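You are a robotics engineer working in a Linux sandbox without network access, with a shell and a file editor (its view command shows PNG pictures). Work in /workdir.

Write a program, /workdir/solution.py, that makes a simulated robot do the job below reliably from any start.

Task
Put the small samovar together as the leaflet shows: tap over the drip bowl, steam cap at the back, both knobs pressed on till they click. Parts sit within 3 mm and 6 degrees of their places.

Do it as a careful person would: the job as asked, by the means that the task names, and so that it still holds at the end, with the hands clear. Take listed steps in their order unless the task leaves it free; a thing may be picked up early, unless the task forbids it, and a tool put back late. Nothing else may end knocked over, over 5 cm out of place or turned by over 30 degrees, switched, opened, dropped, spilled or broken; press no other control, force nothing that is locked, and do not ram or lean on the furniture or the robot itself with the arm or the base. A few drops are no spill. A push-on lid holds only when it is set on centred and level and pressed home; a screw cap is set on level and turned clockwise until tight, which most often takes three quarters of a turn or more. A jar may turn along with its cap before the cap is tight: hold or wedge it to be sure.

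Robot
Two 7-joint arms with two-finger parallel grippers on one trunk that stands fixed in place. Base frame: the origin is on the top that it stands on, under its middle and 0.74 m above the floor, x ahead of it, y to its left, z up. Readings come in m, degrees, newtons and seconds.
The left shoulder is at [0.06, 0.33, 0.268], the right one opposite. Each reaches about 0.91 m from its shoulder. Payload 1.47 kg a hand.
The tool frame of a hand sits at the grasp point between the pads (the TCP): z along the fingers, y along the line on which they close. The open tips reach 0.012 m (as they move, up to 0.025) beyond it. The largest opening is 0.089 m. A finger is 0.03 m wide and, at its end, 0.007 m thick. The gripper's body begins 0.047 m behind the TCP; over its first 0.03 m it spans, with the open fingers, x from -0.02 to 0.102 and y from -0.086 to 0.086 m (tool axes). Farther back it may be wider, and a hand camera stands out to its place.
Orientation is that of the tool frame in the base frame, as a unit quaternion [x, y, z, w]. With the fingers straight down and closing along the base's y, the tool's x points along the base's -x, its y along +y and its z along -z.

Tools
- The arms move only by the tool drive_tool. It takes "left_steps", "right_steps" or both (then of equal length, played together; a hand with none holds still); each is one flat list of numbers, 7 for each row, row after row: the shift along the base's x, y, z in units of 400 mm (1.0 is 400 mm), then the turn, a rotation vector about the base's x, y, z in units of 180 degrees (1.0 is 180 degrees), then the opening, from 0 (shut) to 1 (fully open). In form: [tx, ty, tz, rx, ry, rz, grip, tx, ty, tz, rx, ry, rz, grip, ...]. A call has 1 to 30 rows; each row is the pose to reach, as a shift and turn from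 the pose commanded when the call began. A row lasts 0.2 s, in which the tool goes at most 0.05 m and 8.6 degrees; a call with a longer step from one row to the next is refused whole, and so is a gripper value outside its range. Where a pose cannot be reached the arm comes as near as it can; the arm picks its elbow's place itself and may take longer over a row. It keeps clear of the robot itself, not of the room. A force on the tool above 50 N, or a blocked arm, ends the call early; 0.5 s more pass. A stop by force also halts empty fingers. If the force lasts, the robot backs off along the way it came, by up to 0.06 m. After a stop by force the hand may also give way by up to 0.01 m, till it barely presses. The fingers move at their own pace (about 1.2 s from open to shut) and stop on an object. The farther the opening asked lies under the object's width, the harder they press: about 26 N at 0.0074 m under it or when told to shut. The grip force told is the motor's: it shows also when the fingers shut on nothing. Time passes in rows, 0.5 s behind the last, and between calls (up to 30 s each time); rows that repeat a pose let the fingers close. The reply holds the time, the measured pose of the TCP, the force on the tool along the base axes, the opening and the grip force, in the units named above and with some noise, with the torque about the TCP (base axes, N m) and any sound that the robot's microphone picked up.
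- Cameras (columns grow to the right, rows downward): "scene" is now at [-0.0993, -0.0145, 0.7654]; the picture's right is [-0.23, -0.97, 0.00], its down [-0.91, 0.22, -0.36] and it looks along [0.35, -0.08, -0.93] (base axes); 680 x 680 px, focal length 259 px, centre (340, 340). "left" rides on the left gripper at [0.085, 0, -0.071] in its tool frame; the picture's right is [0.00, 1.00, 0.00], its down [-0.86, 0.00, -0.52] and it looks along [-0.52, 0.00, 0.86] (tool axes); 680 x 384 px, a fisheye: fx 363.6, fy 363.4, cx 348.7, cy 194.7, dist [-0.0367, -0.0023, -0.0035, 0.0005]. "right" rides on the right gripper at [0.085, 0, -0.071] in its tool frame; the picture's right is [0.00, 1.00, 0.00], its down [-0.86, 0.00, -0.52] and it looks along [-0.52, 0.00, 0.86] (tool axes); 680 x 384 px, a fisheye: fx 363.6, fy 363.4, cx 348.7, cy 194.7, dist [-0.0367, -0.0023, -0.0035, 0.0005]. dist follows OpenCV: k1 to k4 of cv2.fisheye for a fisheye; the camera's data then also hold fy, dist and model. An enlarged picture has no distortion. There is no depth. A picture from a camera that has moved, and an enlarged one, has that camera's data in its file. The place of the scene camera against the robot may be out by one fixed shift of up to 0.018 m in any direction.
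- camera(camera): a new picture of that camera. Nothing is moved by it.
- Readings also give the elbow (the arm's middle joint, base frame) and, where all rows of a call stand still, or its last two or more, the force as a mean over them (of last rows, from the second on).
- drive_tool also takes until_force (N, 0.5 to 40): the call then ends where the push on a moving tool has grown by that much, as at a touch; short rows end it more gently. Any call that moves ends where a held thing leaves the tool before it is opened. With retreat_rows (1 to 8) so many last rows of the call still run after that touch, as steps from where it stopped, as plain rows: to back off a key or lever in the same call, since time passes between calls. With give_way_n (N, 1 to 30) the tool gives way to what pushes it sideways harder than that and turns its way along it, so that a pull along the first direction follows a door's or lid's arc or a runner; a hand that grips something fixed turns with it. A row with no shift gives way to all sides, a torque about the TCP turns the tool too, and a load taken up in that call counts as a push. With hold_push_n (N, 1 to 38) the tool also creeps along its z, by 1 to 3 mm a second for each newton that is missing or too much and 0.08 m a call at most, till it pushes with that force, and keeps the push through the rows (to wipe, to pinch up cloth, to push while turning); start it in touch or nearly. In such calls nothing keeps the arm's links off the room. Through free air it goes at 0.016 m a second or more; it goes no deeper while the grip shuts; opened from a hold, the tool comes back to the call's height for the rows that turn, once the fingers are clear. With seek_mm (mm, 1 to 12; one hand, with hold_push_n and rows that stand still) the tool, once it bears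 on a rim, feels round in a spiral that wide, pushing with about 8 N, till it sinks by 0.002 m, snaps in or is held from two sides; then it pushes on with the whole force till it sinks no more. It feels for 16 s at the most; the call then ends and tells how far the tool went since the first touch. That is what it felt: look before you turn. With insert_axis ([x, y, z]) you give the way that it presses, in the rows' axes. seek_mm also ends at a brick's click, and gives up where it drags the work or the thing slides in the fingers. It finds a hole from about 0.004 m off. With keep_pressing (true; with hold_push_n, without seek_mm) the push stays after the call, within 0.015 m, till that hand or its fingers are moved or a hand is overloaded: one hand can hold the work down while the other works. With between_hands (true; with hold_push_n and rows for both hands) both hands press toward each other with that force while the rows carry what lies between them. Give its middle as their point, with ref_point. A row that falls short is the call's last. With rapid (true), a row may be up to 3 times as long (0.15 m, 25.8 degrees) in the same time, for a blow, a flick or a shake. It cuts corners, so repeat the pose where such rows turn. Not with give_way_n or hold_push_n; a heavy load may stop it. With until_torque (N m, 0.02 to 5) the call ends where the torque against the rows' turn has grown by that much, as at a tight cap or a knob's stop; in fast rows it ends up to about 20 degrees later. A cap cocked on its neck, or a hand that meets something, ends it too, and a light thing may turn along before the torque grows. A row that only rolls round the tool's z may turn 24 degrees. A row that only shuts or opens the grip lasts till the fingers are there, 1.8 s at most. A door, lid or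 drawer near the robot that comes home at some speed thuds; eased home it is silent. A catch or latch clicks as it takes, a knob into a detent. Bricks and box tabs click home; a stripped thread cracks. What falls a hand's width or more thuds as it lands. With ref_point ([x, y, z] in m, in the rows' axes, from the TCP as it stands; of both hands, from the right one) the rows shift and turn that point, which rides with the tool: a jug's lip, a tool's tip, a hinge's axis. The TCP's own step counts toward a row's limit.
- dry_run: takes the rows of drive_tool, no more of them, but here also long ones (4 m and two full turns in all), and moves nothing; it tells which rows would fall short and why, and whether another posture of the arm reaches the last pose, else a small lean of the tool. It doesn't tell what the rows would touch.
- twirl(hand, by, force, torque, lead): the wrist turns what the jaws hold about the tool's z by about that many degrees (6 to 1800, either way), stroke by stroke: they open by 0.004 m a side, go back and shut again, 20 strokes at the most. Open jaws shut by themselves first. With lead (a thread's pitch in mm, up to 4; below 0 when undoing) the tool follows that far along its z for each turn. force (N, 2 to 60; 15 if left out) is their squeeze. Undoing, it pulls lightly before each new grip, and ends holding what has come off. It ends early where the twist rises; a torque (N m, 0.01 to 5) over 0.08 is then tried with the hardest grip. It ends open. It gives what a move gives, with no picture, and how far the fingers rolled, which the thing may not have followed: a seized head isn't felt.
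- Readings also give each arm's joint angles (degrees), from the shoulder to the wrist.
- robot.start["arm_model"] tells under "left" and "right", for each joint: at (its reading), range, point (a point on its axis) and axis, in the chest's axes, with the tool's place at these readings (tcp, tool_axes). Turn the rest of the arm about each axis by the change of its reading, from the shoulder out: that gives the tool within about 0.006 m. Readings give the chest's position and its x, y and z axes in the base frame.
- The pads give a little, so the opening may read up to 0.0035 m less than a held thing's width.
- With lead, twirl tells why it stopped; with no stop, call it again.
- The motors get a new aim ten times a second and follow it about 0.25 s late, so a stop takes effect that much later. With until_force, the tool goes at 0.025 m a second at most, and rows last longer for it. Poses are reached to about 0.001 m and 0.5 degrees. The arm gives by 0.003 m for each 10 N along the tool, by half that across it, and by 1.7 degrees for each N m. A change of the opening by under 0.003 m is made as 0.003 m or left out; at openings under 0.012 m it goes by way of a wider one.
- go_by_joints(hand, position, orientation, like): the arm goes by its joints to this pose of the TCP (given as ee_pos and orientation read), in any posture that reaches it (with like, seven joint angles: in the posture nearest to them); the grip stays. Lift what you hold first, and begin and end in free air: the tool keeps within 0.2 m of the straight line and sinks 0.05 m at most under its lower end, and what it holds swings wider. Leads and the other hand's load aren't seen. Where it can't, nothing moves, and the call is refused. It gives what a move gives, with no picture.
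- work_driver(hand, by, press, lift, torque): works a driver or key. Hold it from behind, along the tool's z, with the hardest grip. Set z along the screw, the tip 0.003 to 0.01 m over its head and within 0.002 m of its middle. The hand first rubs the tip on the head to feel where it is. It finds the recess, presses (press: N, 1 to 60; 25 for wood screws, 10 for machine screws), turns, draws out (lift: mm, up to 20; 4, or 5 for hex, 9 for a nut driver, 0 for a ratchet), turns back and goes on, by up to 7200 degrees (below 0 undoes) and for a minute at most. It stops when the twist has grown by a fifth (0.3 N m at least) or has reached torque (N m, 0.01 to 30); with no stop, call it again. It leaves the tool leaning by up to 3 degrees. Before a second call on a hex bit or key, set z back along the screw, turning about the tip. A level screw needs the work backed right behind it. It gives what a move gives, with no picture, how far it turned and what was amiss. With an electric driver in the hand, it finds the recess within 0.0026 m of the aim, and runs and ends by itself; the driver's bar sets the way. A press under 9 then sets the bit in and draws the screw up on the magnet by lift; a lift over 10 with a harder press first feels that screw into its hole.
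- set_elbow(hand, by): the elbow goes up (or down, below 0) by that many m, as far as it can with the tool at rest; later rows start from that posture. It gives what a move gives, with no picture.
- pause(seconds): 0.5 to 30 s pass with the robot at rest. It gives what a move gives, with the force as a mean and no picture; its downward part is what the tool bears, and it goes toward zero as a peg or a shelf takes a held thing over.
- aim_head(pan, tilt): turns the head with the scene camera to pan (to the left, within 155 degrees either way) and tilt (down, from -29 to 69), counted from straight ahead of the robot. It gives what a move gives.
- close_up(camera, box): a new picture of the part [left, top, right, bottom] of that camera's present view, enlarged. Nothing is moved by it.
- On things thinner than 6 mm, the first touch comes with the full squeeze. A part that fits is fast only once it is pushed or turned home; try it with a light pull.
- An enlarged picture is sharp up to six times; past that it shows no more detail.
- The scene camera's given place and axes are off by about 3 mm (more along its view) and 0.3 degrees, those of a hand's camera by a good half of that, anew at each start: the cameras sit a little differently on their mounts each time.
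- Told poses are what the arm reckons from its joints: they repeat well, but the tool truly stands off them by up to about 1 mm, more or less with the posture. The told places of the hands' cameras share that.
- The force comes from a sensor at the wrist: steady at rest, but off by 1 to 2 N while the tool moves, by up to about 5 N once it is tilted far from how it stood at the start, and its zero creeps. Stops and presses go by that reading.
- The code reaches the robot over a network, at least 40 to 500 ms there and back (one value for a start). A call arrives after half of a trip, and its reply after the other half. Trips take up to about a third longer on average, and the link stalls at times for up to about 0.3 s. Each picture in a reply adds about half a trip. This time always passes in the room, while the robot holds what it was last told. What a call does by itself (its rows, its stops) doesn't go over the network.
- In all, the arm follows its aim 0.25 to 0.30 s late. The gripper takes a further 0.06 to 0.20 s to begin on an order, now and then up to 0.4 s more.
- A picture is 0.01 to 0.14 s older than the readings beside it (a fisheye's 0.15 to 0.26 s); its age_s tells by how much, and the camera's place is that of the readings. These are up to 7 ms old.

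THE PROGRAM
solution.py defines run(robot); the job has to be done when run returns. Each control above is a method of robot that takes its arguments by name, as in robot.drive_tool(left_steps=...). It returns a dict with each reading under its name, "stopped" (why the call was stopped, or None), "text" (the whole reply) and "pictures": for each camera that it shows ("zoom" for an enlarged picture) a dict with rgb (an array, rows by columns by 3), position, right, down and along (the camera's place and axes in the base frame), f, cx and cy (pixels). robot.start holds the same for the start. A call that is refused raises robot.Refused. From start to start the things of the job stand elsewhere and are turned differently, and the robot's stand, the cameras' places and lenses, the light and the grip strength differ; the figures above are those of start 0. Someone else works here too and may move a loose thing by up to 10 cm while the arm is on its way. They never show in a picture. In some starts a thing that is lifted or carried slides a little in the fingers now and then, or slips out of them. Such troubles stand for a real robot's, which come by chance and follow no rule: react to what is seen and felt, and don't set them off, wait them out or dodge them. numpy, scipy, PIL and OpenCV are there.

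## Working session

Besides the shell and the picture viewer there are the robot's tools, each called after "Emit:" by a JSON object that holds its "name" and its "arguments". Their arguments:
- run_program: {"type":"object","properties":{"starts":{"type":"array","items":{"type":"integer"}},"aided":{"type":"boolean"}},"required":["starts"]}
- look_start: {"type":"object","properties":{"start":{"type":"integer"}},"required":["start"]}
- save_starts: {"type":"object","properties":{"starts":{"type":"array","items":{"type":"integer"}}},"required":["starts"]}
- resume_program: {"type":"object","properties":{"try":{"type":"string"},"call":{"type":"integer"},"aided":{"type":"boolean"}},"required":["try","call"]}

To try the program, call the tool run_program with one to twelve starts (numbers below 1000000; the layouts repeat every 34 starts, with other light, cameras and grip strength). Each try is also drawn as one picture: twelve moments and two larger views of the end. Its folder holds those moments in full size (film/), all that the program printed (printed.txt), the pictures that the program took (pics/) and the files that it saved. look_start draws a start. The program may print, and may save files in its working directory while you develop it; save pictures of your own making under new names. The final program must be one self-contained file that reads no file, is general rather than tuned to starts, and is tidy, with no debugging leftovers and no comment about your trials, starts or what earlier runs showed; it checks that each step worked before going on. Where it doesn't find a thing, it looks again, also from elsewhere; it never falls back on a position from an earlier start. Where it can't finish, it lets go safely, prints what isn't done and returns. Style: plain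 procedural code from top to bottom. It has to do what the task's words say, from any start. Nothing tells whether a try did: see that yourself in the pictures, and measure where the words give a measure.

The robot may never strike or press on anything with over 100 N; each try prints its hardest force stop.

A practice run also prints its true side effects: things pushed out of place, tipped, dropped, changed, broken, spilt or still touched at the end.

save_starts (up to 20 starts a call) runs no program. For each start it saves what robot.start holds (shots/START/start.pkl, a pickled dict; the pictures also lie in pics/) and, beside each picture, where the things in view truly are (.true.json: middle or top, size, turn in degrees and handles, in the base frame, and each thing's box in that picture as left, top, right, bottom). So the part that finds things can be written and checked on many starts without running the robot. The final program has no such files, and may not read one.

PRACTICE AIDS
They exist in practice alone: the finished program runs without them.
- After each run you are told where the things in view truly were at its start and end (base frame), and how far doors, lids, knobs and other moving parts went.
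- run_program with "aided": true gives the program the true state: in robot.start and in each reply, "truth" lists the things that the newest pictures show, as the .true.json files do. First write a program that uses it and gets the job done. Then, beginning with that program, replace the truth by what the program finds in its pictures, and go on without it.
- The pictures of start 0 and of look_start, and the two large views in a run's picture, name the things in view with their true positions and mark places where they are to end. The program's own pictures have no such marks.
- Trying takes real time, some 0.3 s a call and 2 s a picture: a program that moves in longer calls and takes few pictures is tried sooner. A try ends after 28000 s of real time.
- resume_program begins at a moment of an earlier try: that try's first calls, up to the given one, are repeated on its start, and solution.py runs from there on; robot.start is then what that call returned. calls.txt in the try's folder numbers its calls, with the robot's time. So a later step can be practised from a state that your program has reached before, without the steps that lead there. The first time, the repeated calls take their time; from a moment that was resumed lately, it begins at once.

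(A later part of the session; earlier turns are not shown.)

```bash
cd /workdir && wc -l src/*.py && cat src/k_work.py
```

```text
    96 src/a_geom.py
   160 src/b_shapes.py
    71 src/c_parts.py
   141 src/d_fit.py
   242 src/e_find.py
   275 src/f_arm.py
   148 src/g_move.py
   153 src/h_look.py
   321 src/i_plan.py
   206 src/j_scene.py
   363 src/k_work.py
  2176 total
# ---------------------------------------------------------------- handling the parts

def holding(hand):
    """Whether the hand still has its part; if not, the part is taken to lie under the hand."""
    thing = STATE[hand]['held']
    if thing and ('left the tool' in str(STATE['reply'].get('stopped')) or reading(hand, 'width')
                  < min(thing['width'] - 4.5 * MM, 2 * MM + thing['width'] / 2)):
        under = tool_now(hand)[:3, 3] * [1, 1, 0]
        thing['pose'] = resting(SHAPES[thing['kind']], under, np.eye(3)[None])[0]
        let_go(hand)
    return STATE[hand]['held'] is not None


def let_go(hand):
    thing, STATE[hand]['held'] = STATE[hand]['held'], None
    del thing['in hand']
    set_gap(hand, thing['width'] + SLACK)


def back_off(hand, far=HOVER):
    now = STATE[hand]['aim']
    line(hand, shifted(now, far * (UP if STATE[hand]['held'] else back_way(now))), 0.012)


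def hover(hand, joints, goal):
    """Takes the tool through free air to the posture planned for goal, and on to goal."""
    room = room_for(hand)
    moved, good = solve_joints(hand, joints[None], goal)
    if not good[0] or not go_by(hand, moved[0], room):
        raise failure(hand, goal, f'the {hand} arm finds no way')


def look_round(hand):
    """Makes sure that nothing near the hand has been moved while the arm was on its way."""
    missing = gone(snap(hand))
    if missing:
        back_off(hand, 0.1)
        for thing in missing:
            thing['sought at'] = middle_of(thing)
            search(thing)
        raise Trouble(f"the {missing[0]['kind']} may have been moved")


def pick(thing, plan):
    hand, shape, grasp = plan['hand'], SHAPES[thing['kind']], plan['grasp']
    tool = thing['pose'] @ grasp
    set_gap(hand, plan['width'] + SLACK + 4 * MM)
    hover(hand, plan['joints'][0], shifted(tool, HOVER * back_way(tool)))
    look_round(hand)
    view = snap(hand, round_about(middle_of(thing), shape['radius'] + 5 * MM))
    move, found = fit([(shape, thing['pose'])], [view], 3 * MM, [MM, MM, 0.2 * MM, 0.2, 0.2, 0.5],
                      solids(tall(others_than(thing))))
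    log('before grasp', found, (spot(move, middle_of(thing)) - middle_of(thing)) * 1000)  #dbg
    show([view], [(shape, move @ thing['pose'])], 'pick ' + thing['kind'])  #dbg
    if found < 0.45:
        raise Trouble(f"the {thing['kind']} isn't where it was")
    thing['pose'], tool = move @ thing['pose'], move @ tool
    STATE[hand]['grip'] = (plan['width'] + SLACK) / OPEN
    settle(hand, shifted(tool, 0.022 * back_way(tool)))
    if line(hand, tool, 3 * MM, 1, until_force=6):
        raise failure(hand, tool, f"the fingers met something beside the {thing['kind']}")
    log('at grasp', (inv(tool) @ tool_now(hand))[:3, 3] * 1000, turn_between(tool, tool_now(hand)))  #dbg
    set_gap(hand, 0)
    log('gripped', reading(hand, 'width') * 1000, plan['width'] * 1000, reading(hand, 'force'))  #dbg
    STATE[hand]['held'] = thing
    rough, width = plan['aim']['rough'], reading(hand, 'width')
    thing.update({'in hand': inv(grasp), 'as taken': inv(grasp), 'made out': not rough,
                  'width': width if rough else plan['width']})
    if not (2.5 * MM if rough else plan['width'] - 4.5 * MM) < width < plan['width'] + 2.5 * MM:
        let_go(hand)
        raise failure(hand, tool, f"the {thing['kind']} wasn't gripped right")
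    drive(hand, lift_poses(thing, tool))
    thing.update({'at seat': False, 'pose': tool_now(hand) @ thing['in hand']})
    if not holding(hand):
        raise Trouble(f"the {thing['kind']} slipped out")


def look_at_held(hand, also=np.zeros((0, 3))):
    """Measures how the part sits in the fingers, from a view that also shows some other points."""
    thing, tool = STATE[hand]['held'], tool_now(hand)
    shape, p = SHAPES[thing['kind']], tool @ thing['as taken']
    middle, spin = spot(p, shape['middle']), 1.5 * (thing['kind'] in ('tank', 'cover'))
    view = snap(hand, np.vstack([round_about(middle, shape['radius'] + 6 * MM), also]))
    ways = np.zeros((6, 6))
    ways[:3, :3] = tool[:3, :3].T * [[0.8 * MM], [0.3 * MM], [0.7 * MM]]
    ways[3:, 3:] = [0.7 * tool[:3, 0], 2.5 * tool[:3, 1], spin * p[:3, 2]]
    pads = spot(tool, [0, 0, tip_reach(thing['width']) - 6 * MM])
    hides = solids(tall(others_than(thing)))
    move, found = fit([(shape, p)], [view], 3 * MM, ways, hides, pads, 4)
    if found < 0.75:
        best = found + 0.04
        for slide, turn in grid(np.arange(-4, 13, 4) * MM, np.arange(-36, 37, 12)):
            slip = pose(pads - slide * UP, about(tool[:3, 1], turn)) @ pose(-pads)
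            more, share = fit([(shape, slip @ p)], [view], 4 * MM, 2 * ways, hides, pads, 4, 6)
            score = share - turn_between(more @ slip, np.eye(4)) / 150
            if score > best:
                move, found, best = more @ slip, share, score
    thing['made out'] = found > 0.4
    if not thing['made out']:
        log('held', found); show([view], [(shape, move @ p)], 'held ' + thing['kind'])  #dbg
        return view
    if norm(spot(move, pads) - pads) > 1.5 * MM or turn_between(move, np.eye(4)) > 3:
        thing['as taken'] = inv(tool) @ move @ p
        move = fit([(shape, move @ p)], [view], 2 * MM, ways, hides, pads, 3)[0] @ move
    log('held', found, (spot(move, pads) - pads) @ tool[:3, :3] * 1000, np.degrees(rotvec(move[:3, :3])) @ tool[:3, :3])  #dbg
    thing['pose'], thing['in hand'] = move @ p, inv(tool) @ move @ p
    return view


def check_hold(thing, plan, also=np.zeros((0, 3))):
    """Looks at the held part and makes sure that it sits about as the plan takes it to."""
    view = look_at_held(plan['hand'], also)
    if not thing['made out'] or turn_between(thing['in hand'], inv(plan['grasp'])) > 10:
        raise Trouble(f"the {thing['kind']} has shifted in the fingers")
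    return view


def set_down(thing, plan):
    hand, goal = plan['hand'], plan['end'] @ inv(plan['grasp'])
    hover(hand, plan['joints'][1], shifted(plan['end'], 0.03 * UP))
    look_round(hand)
    if thing['made out']:
        check_hold(thing, plan)
    end = goal @ inv(thing['in hand'])
    settle(hand, shifted(end, 0.01 * UP))
    why = line(hand, end, 1.5 * MM, 1, until_force=4 + 5 * (thing['kind'] == 'tank'))
    log('set down', why and why[:18], (tool_now(hand) - end)[:3, 3] * 1000)  #dbg
    thing['pose'] = tool_now(hand) @ thing['in hand']
    thing['set down'] += 1
    let_go(hand)
    back_off(hand)


def line_up(thing, plan):
    """Brings the held part over its seat by sight. Returns its pose at the seat as seen from here."""
    hand, parent = plan['hand'], thing['parent']
    planned = goal = plan['end'] @ inv(plan['grasp'])
    for attempt, gap in enumerate((0.014, 0.006, 0.006)):
        tool = goal @ pose((thing['depth'] + gap) * UP) @ inv(thing['in hand'])
        settle(hand, tool)
        view = check_hold(thing, plan, round_about(goal[:3, 3], SHAPES[thing['kind']]['radius'] + 0.015))
        seen = goal @ inv(planned) @ parent['pose']
        spin = np.r_[np.radians(np.cross(UP, goal[:3, 3] - seen[:3, 3])), UP]
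        ways = np.vstack([np.diag([0.7 * MM, 0.7 * MM, 0.2 * MM, 0.1, 0.1, 0])[:5], 0.6 * spin])
        move, found = fit([(SHAPES[parent['kind']], seen)], [view], 2.5 * MM, ways,
                          solids(tall(others_than(parent))), goal[:3, 3])
        log('target', found, (spot(move, goal[:3, 3]) - goal[:3, 3]) * 1000)  #dbg
        show([view], solids([thing]) + [(SHAPES[parent['kind']], move @ seen)], 'over ' + thing['kind'])  #dbg
        if found < 0.4:
            the('foot')['measured'] = False
            raise Trouble(f"the {parent['kind']} isn't where it was")
        goal = move @ goal
        off = inv(goal) @ tool @ thing['in hand']
        if attempt and norm(off[:2, 3]) < 1.5 * MM and angle(off[:3, 2], UP) < 2:
            break
    return goal


def steady(tank, plan):
    """Takes hold of the tank's flue, so that the tank can't rock."""
    hand, tool = plan['hand'], plan['tool']
    set_gap(hand, plan['width'] + SLACK + 4 * MM)
    hover(hand, plan['joints'], shifted(tool, HOVER * back_way(tool)))
    view = snap(hand, round_about(middle_of(tank), SHAPES['tank']['radius']))
    move, found = fit(solids([tank]), [view], 3 * MM, [MM, MM, 0.2 * MM, 0.1, 0.1, 0.5],
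                      solids(tall(others_than(tank))))
    log('steady', found, (spot(move, middle_of(tank)) - middle_of(tank)) * 1000); show([view], [(SHAPES['tank'], move @ tank['pose'])], 'steady')  #dbg
    if found < 0.45:
        the('foot')['measured'] = False
        raise Trouble("the tank isn't where it was")
    tool = move @ tool
    settle(hand, shifted(tool, 0.022 * back_way(tool)))
    if line(hand, tool, 3 * MM, 1, until_force=5):
        raise failure(hand, tool, 'the fingers met something beside the flue')
    set_gap(hand, 0)
    log('flue', reading(hand, 'width') * 1000, reading(hand, 'force'))  #dbg
    STATE['steadying'] = hand
    stand_by(hand, 0)


def unsteady():
    """Lets go of the flue, once the other arm is out of the way."""
    hand = STATE['steadying']
    if hand:
        park(other_hand(hand))
        set_gap(hand, GRIPS['tank'][0][1] * MM + SLACK + 4 * MM)
        STATE['steadying'] = None
        take_over(hand)
        back_off(hand)


def push_home(hand, thing, zero, floor, most):
    """Pushes down in steps till a knob snaps on, or the tool stands fast at the floor height.

    zero is the force in free air. The side force is kept small and toward the samovar's axis,
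    so that the part doesn't cock and the tank doesn't rock. Tells whether there was a snap.
    """
    me, snapped, lean = STATE[hand], False, outward(thing) * (0 if thing['kind'] == 'plug' else 0.15)
    for _ in range(40):
        force, before = reading(hand, 'force') - zero, tool_now(hand)[2, 3]
        side = np.clip(force * [1, 1, 0] - max(0, force[2] - 6) * lean, -4, 4)
        why = drive(hand, [shifted(me['aim'], (0.3 * side - 2 * UP) * MM)] * 3)
        force, now = reading(hand, 'force') - zero, tool_now(hand)[2, 3]
        snapped = 'snap' in str(STATE['reply'].get('heard'))
        fast = thing['kind'] != 'knob' and now < floor + 1.5 * MM and before - now < 0.4 * MM and force[2] > 9
        log('  push', (now - floor) * 1000, force)  #dbg
        if why or snapped or fast or force[2] > most or now < floor - 4 * MM:
            break
    line(hand, tool_now(hand), 4 * MM, 1)
    return snapped


def insert(thing, plan):
    """Sets the held part in, with a firm push if it has entered its seat but sits tight."""
    hand, depth, kind = plan['hand'], thing['depth'], thing['kind']
    if plan.get('steady') and not STATE['steadying']:
        steady(thing['parent'], plan['steady'])
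    hover(hand, plan['joints'][1], shifted(plan['end'], (depth + 0.025) * UP))
    look_round(hand)
    goal, thing['snapped'] = line_up(thing, plan), False

    def tool_at(height, aside=np.zeros(3)):
        return shifted(goal @ pose(height * UP) @ inv(thing['in hand']), aside)

    def height():
        return (inv(goal) @ tool_now(hand) @ thing['in hand'])[2, 3]

    across = unit(plan['end'][:3, 1] * [1, 1, 0]) * 1.6 * MM
    for a, b in ((0, 0), (0, 1), (0, -1), (1, 0), (-1, 0), (0, 2), (0, -2)):
        aside = a * across + b * np.cross(across, UP)
        settle(hand, tool_at(depth + 3 * MM, aside))
        zero = reading(hand, 'force')
        line(hand, tool_at(-5 * MM, aside), 1.5 * MM, until_force=5 + 2 * (kind == 'tank'))
        log('inserted', a, b, (inv(goal) @ tool_now(hand) @ thing['in hand'])[:3, 3] * 1000, reading(hand, 'force') - zero)  #dbg
        if not holding(hand) or height() < depth - 1.2 * MM:
            break
        line(hand, tool_at(depth + 3 * MM, aside), 2 * MM)
        look_at_held(hand)
    for attempt in range(3):
        if not holding(hand) or height() > depth - 1.2 * MM:
            raise Trouble(f"the {kind} didn't go in")
        if height() > 1.5 * MM or (attempt == 0 and kind in ('plug', 'cap', 'knob')):
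            thing['snapped'] = push_home(hand, thing, zero, tool_at(0)[2, 3], 24 if kind == 'knob' else 36)
        look_at_held(hand)
        log('height', height() * 1000)  #dbg
        if height() < 2.2 * MM or kind == 'knob':
            break
    if height() > (0.6 * depth if kind == 'knob' else 3 * MM) and not thing['snapped']:
        raise Trouble(f"the {kind} doesn't go all the way in")
    thing['pose'], thing['at seat'] = plan['end'] @ inv(plan['grasp']) @ pose(max(0, height()) * UP), True
    let_go(hand)
    back_off(hand)


def press(knob):
    """Presses a knob that sits on its stud with the shut fingers. Tells whether it snapped on."""
    hand, room = STATE['active'], room_of(others_than(knob))
    top = spot(knob['pose'], [0, 0, 0.025])
    tools = pose(top + tip_reach(0) * UP, about(UP, np.arange(0, 360, 15)) @ DOWN)
    costs = tightness(hand_gaps(tools, 0, room, UP, (-6 * MM, 0))) + reach_cost(hand, tools)
    costs += turn_between(tools, tool_now(hand)) / 200
    set_gap(hand, 0)
    if not go_to(hand, shifted(tools, 0.03 * UP)[np.argsort(costs)[:np.isfinite(costs).sum()]], 4):
        raise Trouble('the knob is out of reach for pressing')
    tool = tools[np.argmin(turn_between(tools, tool_now(hand)))]
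    settle(hand, shifted(tool, 5 * MM * UP))
    snapped = push_home(hand, knob, reading(hand, 'force'), tool[2, 3] - 4 * MM, 38)
    back_off(hand)
    set_gap(hand, OPEN)
    return snapped


def recover(trouble):
    """Says what went wrong and takes the working hand a little way off."""
    print(trouble)
    STATE['troubles'] += 1
    log('TROUBLE', trouble)  #dbg
    hand = STATE['active']
    if hand:
        back_off(hand, HOVER + (STATE[hand]['held']['depth'] if holding(hand) else 0))


def seated(thing):
    """Presses a knob that hasn't clicked yet, and tells whether the part sits as it should."""
    for _ in range(2 * (thing['kind'] == 'knob')):
        thing['snapped'] = thing['snapped'] or press(thing)
    return any(check_seat(thing) for _ in range(2)) and (thing['kind'] != 'knob' or thing['snapped'])


def move_part(thing):
    """One move of a part: to its seat, or to a spot on the table for a better grasp."""
    plan = choose_plan(thing)
    if not plan:
        raise Trouble(f"there is no way to take the {thing['kind']}")
    log('plan', thing['kind'], plan['hand'], plan['cost'], plan['aim']['seat'], angle((thing['pose'] @ plan['grasp'])[:3, 2], -UP), angle(plan['end'][:3, 2], -UP), plan['end'][:3, 3], plan.get('steady') and plan['steady']['cost'])  #dbg
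    if thing['at seat'] and plan.get('steady'):
        steady(thing['parent'], plan['steady'])
    if 'in hand' not in thing:
        pick(thing, plan)
    if plan['aim']['seat']:
        insert(thing, plan)
    else:
        set_down(thing, plan)


def install(thing):
    """Takes one part to its seat, with as many goes as it needs."""
    thing['placed'], STATE['vain searches'] = False, 0
    for hand in HANDS:
        STATE[hand].update(barred=[], failed=[])
    for _ in range(16):
        try:
            unsteady()
            if not the('foot')['measured']:
                inspect_samovar()
            if thing['at seat'] and seated(thing):
                thing['placed'] = True
                return
            if thing['at seat']: log('TROUBLE not seated')  #dbg
            if not thing['at seat'] and 'in hand' not in thing:
                inspect(thing)
            move_part(thing)
        except (Trouble, STATE['robot'].Refused) as trouble:
            recover(trouble)
        if STATE['vain searches'] > 2:
            break
    raise Trouble(f"the {thing['kind']} can't be put in its place")


def clear_hands():
    """Puts down whatever a hand still holds, and takes both hands away from the table."""
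    for _ in range(4):
        try:
            for thing in [STATE[hand]['held'] for hand in HANDS if STATE[hand]['held']]:
                plan = table_plan(thing)
                if plan:
                    set_down(thing, plan)
            unsteady()
            if not STATE['active'] or (not STATE[STATE['active']]['held'] and park(STATE['active'])):
                return
        except (Trouble, STATE['robot'].Refused) as trouble:
            recover(trouble)


def run(robot):
    begin(robot)
    parts = []
    try:
        survey()
        for kind, base, seat, depth in STEPS:
            thing = next(t for t in STATE['things'] if t['kind'] == kind and not t['placed'])
            thing.update(parent=the(base), seat=np.array(seat) * MM, depth=depth * MM)
            parts.append(thing)
            install(thing)
        # A mishap may have upset a part that was set in before it: check the open ones again.
        for thing in parts:
            if STATE['troubles'] and thing['kind'] in ('bowl', 'plug', 'cap', 'knob', 'crown'):
                install(thing)
    except (Trouble, robot.Refused) as trouble:
        print(trouble)
    clear_hands()
    left = [t['kind'] for t in parts if not t['placed']] + [step[0] for step in STEPS[len(parts):]]
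    print('not done: ' + ', '.join(left) if left else 'the samovar is put together')
```

```bash
cd /workdir && cat src/i_plan.py
```

```text
# ---------------------------------------------------------------- planning a grasp and a move

# For each part: the height on its axis at which the pads take it, its width there (both in mm)
# and the turns about its axis that the jaws may have.
ANY_TURN = range(0, 360, 15)
GRIPS = {
    'grate': [(27, 14.8, ANY_TURN)],
    'bowl': [(26, 55.6, ANY_TURN)],
    'tank': [(139, 39.5, ANY_TURN)],
    'plug': [(39, 4.6, (0, 180)), (37.6, 26.8, (84, 90, 96, 264, 270, 276))],
    'cover': [(20, 54, ANY_TURN)],
    'cap': [(9, 17.8, ANY_TURN), (13, 17.8, ANY_TURN)],
    'knob': [(16, 19, ANY_TURN), (19.5, 19, ANY_TURN)],
    'crown': [(35, 59, ANY_TURN)],
    'damper': [(32, 17.7, ANY_TURN)],
}
SLACK, HOVER, TIGHT = 8 * MM, 0.045, 0.7 * MM


def back_way(tools):
    """The way out from between the open fingers: up and back along them."""
    way, across = UP - tools[..., :3, 2], tools[..., :3, 1]
    return unit(way - across * np.sum(way * across, -1, keepdims=True))


def fallen_tank(thing):
    return thing['kind'] == 'tank' and angle(thing['pose'][:3, 2], UP) > 12


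def lift_poses(thing, tool):
    """The tool's way up with a part. A fallen tank is raised about its base, as it hangs upright."""
    p = thing['pose']
    if fallen_tank(thing):
        share, shape = np.linspace(0, 1, 25)[1:, None], SHAPES['tank']
        poses = resting(shape, 0 * UP, rot(share * rotvec(swing(p[:3, 2], UP))) @ p[:3, :3])
        poses[:, :2, 3] = p[:2, 3]
        return list(shifted(poses, (carry(p, shape['hull'])[:, 2].min() + 0.05 * share) * UP) @ inv(p) @ tool)
    up = shifted(tool, (0.012 + thing['at seat'] * thing['depth']) * UP)
    return [*between(tool, up, 4 * MM), *between(up, shifted(up, 0.03 * back_way(up)), 0.01)]


def hand_gaps(tools, gap, room, ways, steps):
    """The hand's least gap to the room as it moves from each tool pose along its way."""
    balls, least = hand_balls(gap), np.full(len(tools), 0.005)
    balls = balls + np.outer(np.clip(-balls[:, 2] / 15, 0, 0.004), [0, 0, 0, 1])
    for step in steps:
        some = least > 0
        moved = shifted(tools, step * ways)[some]
        least[some] = np.minimum(least[some], room_gap(room, place_balls(moved, balls), 0.005))
    return least


def tightness(gaps):
    return np.where(gaps > TIGHT, 3 * np.maximum(0, 1 - gaps / (3.5 * MM)) ** 2, np.inf)


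def lean_cost(tools):
    """A cost for a leaning tool, more if its camera hangs under it."""
    lean = angle(tools[..., :3, 2], -UP)
    cost = (lean / 50) ** 2 + 2 * tools[..., 2, 1] ** 2 + 0.5 * np.maximum(0, -tools[..., 2, 0])
    return np.where((lean < 81) & (np.abs(tools[..., 2, 1]) < 0.8), cost, np.inf)


def list_grasps(kind):
    """Ways to take a part: the tool's pose in its frame, the jaws' turn, the width and a cost."""
    rows = []
    for number, (height, width, turns) in enumerate(GRIPS[kind]):
        pitches = np.arange(-60, 61, 15) if kind == 'tank' else np.arange(-165, 166, 7.5 if width < 30 else 15)
        for pitch, aside, deep in grid(pitches, np.arange(-12, 13, 2), (3, 4.5, 6.5)):
            cost = 0.3 * number + abs(pitch) / 60 + (aside / 10) ** 2 * (0.5 + width / 20)
            cost += {3: 1.5, 4.5: 0.3, 6.5: 0}[deep] + (abs(aside) > 10)
            rows += [(height, width, turn, pitch, aside, deep, cost) for turn in turns]
    height, width, turn, pitch, aside, deep, cost = np.array(rows).T
    cost += {'tank': 2.5, 'plug': 3}.get(kind, 0) * np.abs(np.sin(np.radians(turn) * 360 / KEYED.get(kind, 360)))
    tools = pose(height[:, None] * MM * UP, about(UP, turn) @ about([0, 1, 0], pitch) @ DOWN)
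    offset = np.c_[aside * MM, 0 * aside, deep * MM - tip_reach(width * MM)]
    return tools @ pose(offset), turn, width * MM, cost


def rough_grasps(thing):
    """Ways to take a part across its outline as it lies, in the form that list_grasps gives."""
    turn, pitch, aside, deep = grid(ANY_TURN, range(-60, 61, 10), range(-8, 9, 4), (0, 2, 4, 6)).T
    turns = about(UP, turn) @ about([0, 1, 0], pitch) @ DOWN
    spans = (carry(thing['pose'], SHAPES[thing['kind']]['hull']) - middle_of(thing)) @ turns[:, :, 1].T
    widths = np.minimum(np.ceil(np.ptp(spans, axis=0) / MM) * MM, OPEN - SLACK)
    offset = np.c_[aside * MM, (spans.max(0) + spans.min(0)) / 2, deep * MM - tip_reach(widths)]
    askew = np.sin(2 * np.radians(angle(turns[:, :, 1], thing['pose'][:3, 2])))
    cost = 3 * askew ** 2 + (aside / 8) ** 2 + (6 - deep) / 4
    return inv(thing['pose']) @ pose(middle_of(thing), turns) @ pose(offset), 0 * turn, widths, cost


def best_attitudes(holds, widths, aim):
    """For each hold, the one of an aim's attitudes that suits it best, and its cost."""
    tools = aim['attitudes'] @ holds[:, None]
    tips = np.array([[x, y, 0, 1] for x in (-0.012, 0.012) for y in (-1, 1)]) * np.ones((len(holds), 1, 1))
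    tips[..., 1] *= widths[:, None] / 2 + 3.5 * MM
    tips[..., 2] = tip_reach(widths)[:, None] - 3.6 * MM
    gaps = np.einsum('nak,ntk->nat', tools[:, :, 2], tips).min(2) - 3.7 * MM - aim['floor']
    costs = aim['attitude costs'] + lean_cost(tools) + tightness(gaps)
    return aim['attitudes'][costs.argmin(1)], costs.min(1)


def free_grasps(thing, aim, hands):
    """The grasps that are clear where a part lies and that suit the aim, the best first."""
    grasps, turns, widths, costs = rough_grasps(thing) if aim['rough'] else list_grasps(thing['kind'])
    costs = costs + lean_cost(thing['pose'] @ grasps)
    if thing['kind'] == 'plug' and aim['seat']:
        costs[turns % 90 > 0] = np.inf
    if fallen_tank(thing):
        costs += 60 * (thing['pose'] @ grasps)[:, 2, 1] ** 2
    grasps, turns, widths, costs = (v[np.isfinite(costs)] for v in (grasps, turns, widths, costs))
    holds = grasps if aim['keyed'] else pose(turn=about(UP, -turns)) @ grasps
    attitudes, extra = best_attitudes(holds, widths, aim)
    costs, tools = costs + extra, thing['pose'] @ grasps
    room, rest, own = room_of(STATE['things']), room_of(others_than(thing)), room_of([thing])
    ranks = costs + np.min([reach_cost(hand, tools) for hand in hands], 0)
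    order, found = np.argsort(ranks)[:np.isfinite(ranks).sum()], []
    columns = np.vstack([keep_out(hand) for hand in HANDS])
    for chunk in np.array_split(order, len(order) // 500 + 1):
        for width in np.unique(widths[chunk]):
            some = chunk[widths[chunk] == width]
            gaps = hand_gaps(tools[some], width + SLACK, room, back_way(tools[some]),
                             (0, 0.008, 0.02, HOVER))
            some, gaps = some[gaps > TIGHT], gaps[gaps > TIGHT]
            for shut in {width, 0.018 if aim['rough'] else width}:
                gaps = np.minimum(gaps, hand_gaps(tools[some], shut, rest, UP, (0, 0.012)))
            gaps[hand_gaps(tools[some], width + 3 * MM, own, UP, [0]) < 0.5 * MM] = 0
            gaps[ball_gap(place_balls(tools[some], hand_balls(width + SLACK)), columns) < 8 * MM] = 0
            found += [dict(grasp=grasps[i], width=width, stance=attitudes[i] @ holds[i], cost=costs[i] + c)
                      for i, c in zip(some, tightness(gaps)) if np.isfinite(c)]
        if len(found) > 900:
            break
    return sorted(found, key=lambda g: g['cost'])


def held_grasps(thing, aim):
    """The grasp that a hand already has, in the form that free_grasps gives."""
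    grasp, width = inv(thing['in hand']), thing['width']
    hold = grasp if aim['keyed'] else pose(turn=about(UP, np.degrees(np.arctan2(*grasp[:2, 1])))) @ grasp
    attitudes, costs = best_attitudes(hold[None], np.array([width]), aim)
    return [dict(grasp=grasp, width=width, stance=attitudes[0] @ hold, cost=costs[0])]


def free_ends(grasp, aim, room):
    """The tool poses at an aim's frames where the hand is clear, and their costs."""
    tools, width = aim['frames'] @ grasp['stance'], grasp['width']
    gaps = hand_gaps(tools, width + SLACK - 1.5 * MM, room, back_way(tools), (0, 0.012, HOVER))
    some = gaps > TIGHT
    gaps[some] = np.minimum(gaps[some], hand_gaps(tools[some], width, room, UP, (0, aim['depth'] + 0.012)))
    costs = aim['frame costs'] + tightness(gaps)
    sight = unit(((tools @ CAMERA)[:, :3, 3] - aim['frames'][:, :3, 3]) * [1, 1, 0])
    costs += 2 * np.maximum(0, 0.2 - sight @ aim['outward']) ** 2
    return tools[gaps > TIGHT], costs[gaps > TIGHT]


def plan_move(thing, aim, hands=HANDS):
    """The best hand, grasp, end pose and arm postures for taking a part to an aim, or None."""
    holder = [hand for hand in HANDS if STATE[hand]['held'] is thing]
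    room, pairs, ends, counts = room_of(others_than(thing)), [], {}, {}
    for grasp in held_grasps(thing, aim) if holder else free_grasps(thing, aim, hands):
        tool = thing['pose'] @ grasp['grasp']
        way, style = (tuple(p[:3].round(3).ravel()) for p in (tool[:, :3], grasp['stance']))
        if counts.get(way, 0) >= 2 or (style not in ends and len(ends) > 10000 / (len(aim['frames']) + 30)):
            continue
        if style not in ends:
            ends[style] = free_ends(grasp, aim, room)
        tools, costs = ends[style]
        counts[way] = counts.get(way, 0) + (len(tools) > 0)
        for hand in holder or hands:
            total = grasp['cost'] + costs + reach_cost(hand, tools) + 0.15 * (hand != STATE['active'])
            total += 0 if holder else reach_cost(hand, tool[None])
            pairs += [(total[i], hand, grasp, tool, tools[i]) for i in np.argsort(total)[:30] if total[i] < 99]
    best, postures = None, {}
    for total, hand, grasp, tool, end in sorted(pairs, key=lambda pair: pair[0]):
        if len(postures) > (50 if best else 250) or (best and total + 0.5 > best['cost']):
            break
        load, joints = hand_balls(grasp['width'] + SLACK), [joints_now(hand)] if holder else []
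        raised = lift_poses(thing, tool)[11::12] if fallen_tank(thing) else []
        for stations in ([shifted(tool, HOVER * back_way(tool)), tool, *raised],
                         [shifted(end, (aim['depth'] + 0.025) * UP), end])[len(joints):]:
            at = stations[1]
            key = (hand, len(joints), *at[:3, :3].round(1).ravel(), *np.round(at[:3, 3] / 0.025))
            if key not in postures:
                postures[key] = find_posture(hand, stations, room, load, joints[0] if joints else None)
            if postures[key] is None:
                break
            total, joints = total + postures[key][1], joints + [postures[key][0]]
        if len(joints) == 2:
            total += norm(joints[0] - joints[1]) / 500
            if best is None or total < best['cost']:
                best = dict(grasp, hand=hand, cost=total, end=end, joints=joints, aim=aim)
    return best


def plan_steady(tank, plan):
    """A grasp on the tank's flue for the free hand, clear of the arm that carries out the plan."""
    busy, hand, width = plan['hand'], other_hand(plan['hand']), GRIPS['tank'][0][1] * MM
    height, turn, pitch = grid((150, 140), range(0, 360, 15), range(-75, 76, 15)).T
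    tools = pose(height[:, None] * MM * UP, about(UP, turn) @ about([0, 1, 0], pitch) @ DOWN)
    tools = tank['pose'] @ tools @ pose((6.5 * MM - tip_reach(width)) * UP)
    room, load = room_of(STATE['things']), hand_balls(width + SLACK)
    joints = np.vstack([plan['joints'][1], solve_joints(busy, plan['joints'][1][None], plan['end'])[0]])
    beside = np.vstack([robot_part(busy, q, plan['width'] + SLACK) for q in joints])
    apart = ball_gap(place_balls(tools, np.vstack([load[::3], [0, 0, -0.27, 0.055]])), beside)
    costs = tightness(hand_gaps(tools, width + SLACK, room, back_way(tools), (0, 0.008, 0.02, HOVER)))
    costs += reach_cost(hand, tools) + 0.5 * lean_cost(tools) + 40 * np.maximum(0, 0.06 - apart)
    costs[apart < 0.02] = np.inf
    found, parked, STATE[busy]['balls'] = [], STATE[busy]['balls'], beside
    for i in np.argsort(costs)[:min(60, np.isfinite(costs).sum())]:
        posture = find_posture(hand, [shifted(tools[i], HOVER * back_way(tools[i])), tools[i]], room, load)
        if posture:
            found.append(dict(hand=hand, tool=tools[i], joints=posture[0], width=width,
                              cost=costs[i] + posture[1]))
        if len(found) > 4:
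            break
    STATE[busy]['balls'] = parked
    return min(found, key=lambda f: f['cost']) if found else None


def seat_pose(thing):
    return thing['parent']['pose'] @ pose(thing['seat'])


def outward(thing):
    """The way from the samovar's axis to a part's seat; zero for a seat on the axis."""
    return thing['parent']['pose'][:3, :3] @ unit(thing['seat'] * [1, 1, 0])


def seat_aim(thing):
    """The aim that stands for a part's seat, at every turn that the part may have there."""
    period = KEYED.get(thing['kind'], 15)
    frames = seat_pose(thing) @ pose(turn=about(UP, np.arange(0, 360, period)))
    if thing['kind'] == 'plug' and thing['at seat']:
        frames = frames[[turn_between(frames, thing['pose']).argmin()]]
    return {'frames': frames, 'frame costs': 0, 'attitudes': np.eye(4)[None], 'attitude costs': 0,
            'floor': -1, 'depth': thing['depth'], 'keyed': thing['kind'] in KEYED, 'seat': True,
            'rough': False, 'outward': outward(thing)}


def floor_levels(points):
    """The height of the table or board under each point."""
    level = np.zeros(points.shape[:-1])
    for board in STATE['things']:
        if 'board' in board['kind']:
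            local = (points - board['pose'][:3, 3]) @ board['pose'][:3, :3]
            level[np.all(np.abs(local[..., :2]) < [0.13, 0.15], -1)] = 9 * MM
    return level


def table_aim(thing, tilts, hands=HANDS):
    """The aim that stands for free level spots, handy for the arm that best reaches the part's seat.

    The part is to arrive with one of the tilts or, if none are given, just as it is now.
    """
    shape, seat = SHAPES[thing['kind']], seat_pose(thing)[:3, 3]
    column = min((STATE[hand]['arm']['points'][0] for hand in hands),
                 key=lambda p: abs(norm(seat[:2] - p[:2]) - 0.41)) * [1, 1, 0]
    centre = np.mean([t['pose'][:3, 3] for t in STATE['things'] if 'board' in t['kind']], 0)
    spots = grid(np.arange(-0.14, 0.25, 0.02), np.arange(-0.46, 0.47, 0.02), [0]) + centre * [1, 1, 0]
    base, wide = (0.035, 0.09) if thing['kind'] == 'tank' else (shape['radius'],) * 2
    ring = about(UP, np.arange(0, 360, 30))[:, :, 0] * (base + 0.012)
    levels = floor_levels(spots[:, None] + ring)
    spots = (spots + levels[:, :1] * UP)[np.ptp(levels, axis=1) == 0]
    points = room_of(others_than(thing)).data
    space = cKDTree(points[points[:, 2] > 0.01][::3, :2]).query(spots[:, :2])[0] - wide
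    costs = 8 * np.abs(norm(spots - column) - 0.38) + 12 * np.maximum(0, 0.09 - space)
    costs += np.where(space > 0.025, RNG.uniform(0, 0.2, len(spots)), np.inf)
    frames, frame_costs = [], []
    while len(frames) < 120 and np.isfinite(costs.min()):
        place, cost = spots[costs.argmin()], costs.min()
        costs[norm(spots - place) < 0.06] = np.inf
        for turn in about(UP, np.arange(0, 360, 30)):
            frames.append(pose(place, turn))
            frame_costs.append(cost)
    tilt, side, drop = grid(tilts or [0], (1, -1), (0.5, 2.5, 4.5)).T
    turns = about([0, 1, 0], tilt * side) @ (np.eye(3) if tilts else thing['pose'][:3, :3])
    return {'frames': np.array(frames).reshape(-1, 4, 4), 'frame costs': np.array(frame_costs),
            'attitudes': shifted(resting(shape, np.zeros(3), turns), drop[:, None] * MM * UP),
            'attitude costs': (tilt - tilt[0]) / (40 if tilt[0] else 12) + (drop / 3) ** 2,
            'floor': 0, 'depth': 0.01, 'keyed': not tilts, 'seat': False, 'rough': not tilts,
            'outward': np.zeros(3)}


def table_plan(thing, hands=HANDS):
    """A plan that stands a part up on the table or, if that is awkward, lays it at a handier spot."""
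    upright = {'knob': (0, 8), 'cap': (0, 10, 20), 'crown': (0, 20), 'damper': (0, 15), 'tank': (0,),
               'plug': (0,)}.get(thing['kind'], (0, 20, 40, 60))
    best = plan_move(thing, table_aim(thing, upright, hands))
    for tilts, handicap in (((95, 110, 125), 4), ((), 18)):
        cost = best['cost'] if best else np.inf
        if thing['kind'] != 'tank' and cost > max(12, handicap) + 3 * thing['set down']:
            plan = plan_move(thing, table_aim(thing, tilts))
            if plan and plan['cost'] + handicap < cost:
                best = dict(plan, cost=plan['cost'] + handicap)
    return best


def plug_plan(plug):
    """The plug goes in while the other hand steadies the tank; else it is stood up for that hand."""
    tank = plug['parent']
    plans = [plan_move(plug, seat_aim(plug), [hand]) for hand in HANDS
             if STATE[other_hand(hand)]['held'] is None]
    plans = [dict(plan, steady=plan_steady(tank, plan)) for plan in plans if plan]
    plans = [dict(plan, cost=plan['cost'] + plan['steady']['cost']) for plan in plans if plan['steady']]
    best = min(plans, key=lambda plan: plan['cost'], default=None)
    if plug['at seat'] or best and best['cost'] < (4.5, 7, 7, np.inf)[min(plug['set down'], 3)]:
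        return best
    columns = {hand: STATE[hand]['arm']['points'][0] - tank['pose'][:3, 3] for hand in HANDS}
    return table_plan(plug, [max(HANDS, key=lambda hand: unit(columns[hand]) @ outward(plug))]) or best


def choose_plan(thing):
    """Straight to its seat if the grasp is a good one; else first by way of the table."""
    if 'in hand' in thing and not thing['made out']:
        return table_plan(thing)
    if thing['kind'] == 'plug':
        return plug_plan(thing)
    direct, upright = plan_move(thing, seat_aim(thing)), angle(thing['pose'][:3, 2], UP) < 10
    if direct and not fallen_tank(thing) and (direct['cost'] < 3.5 or thing['set down'] > (0 if upright else 3)):
        return direct
    return table_plan(thing) or direct
```

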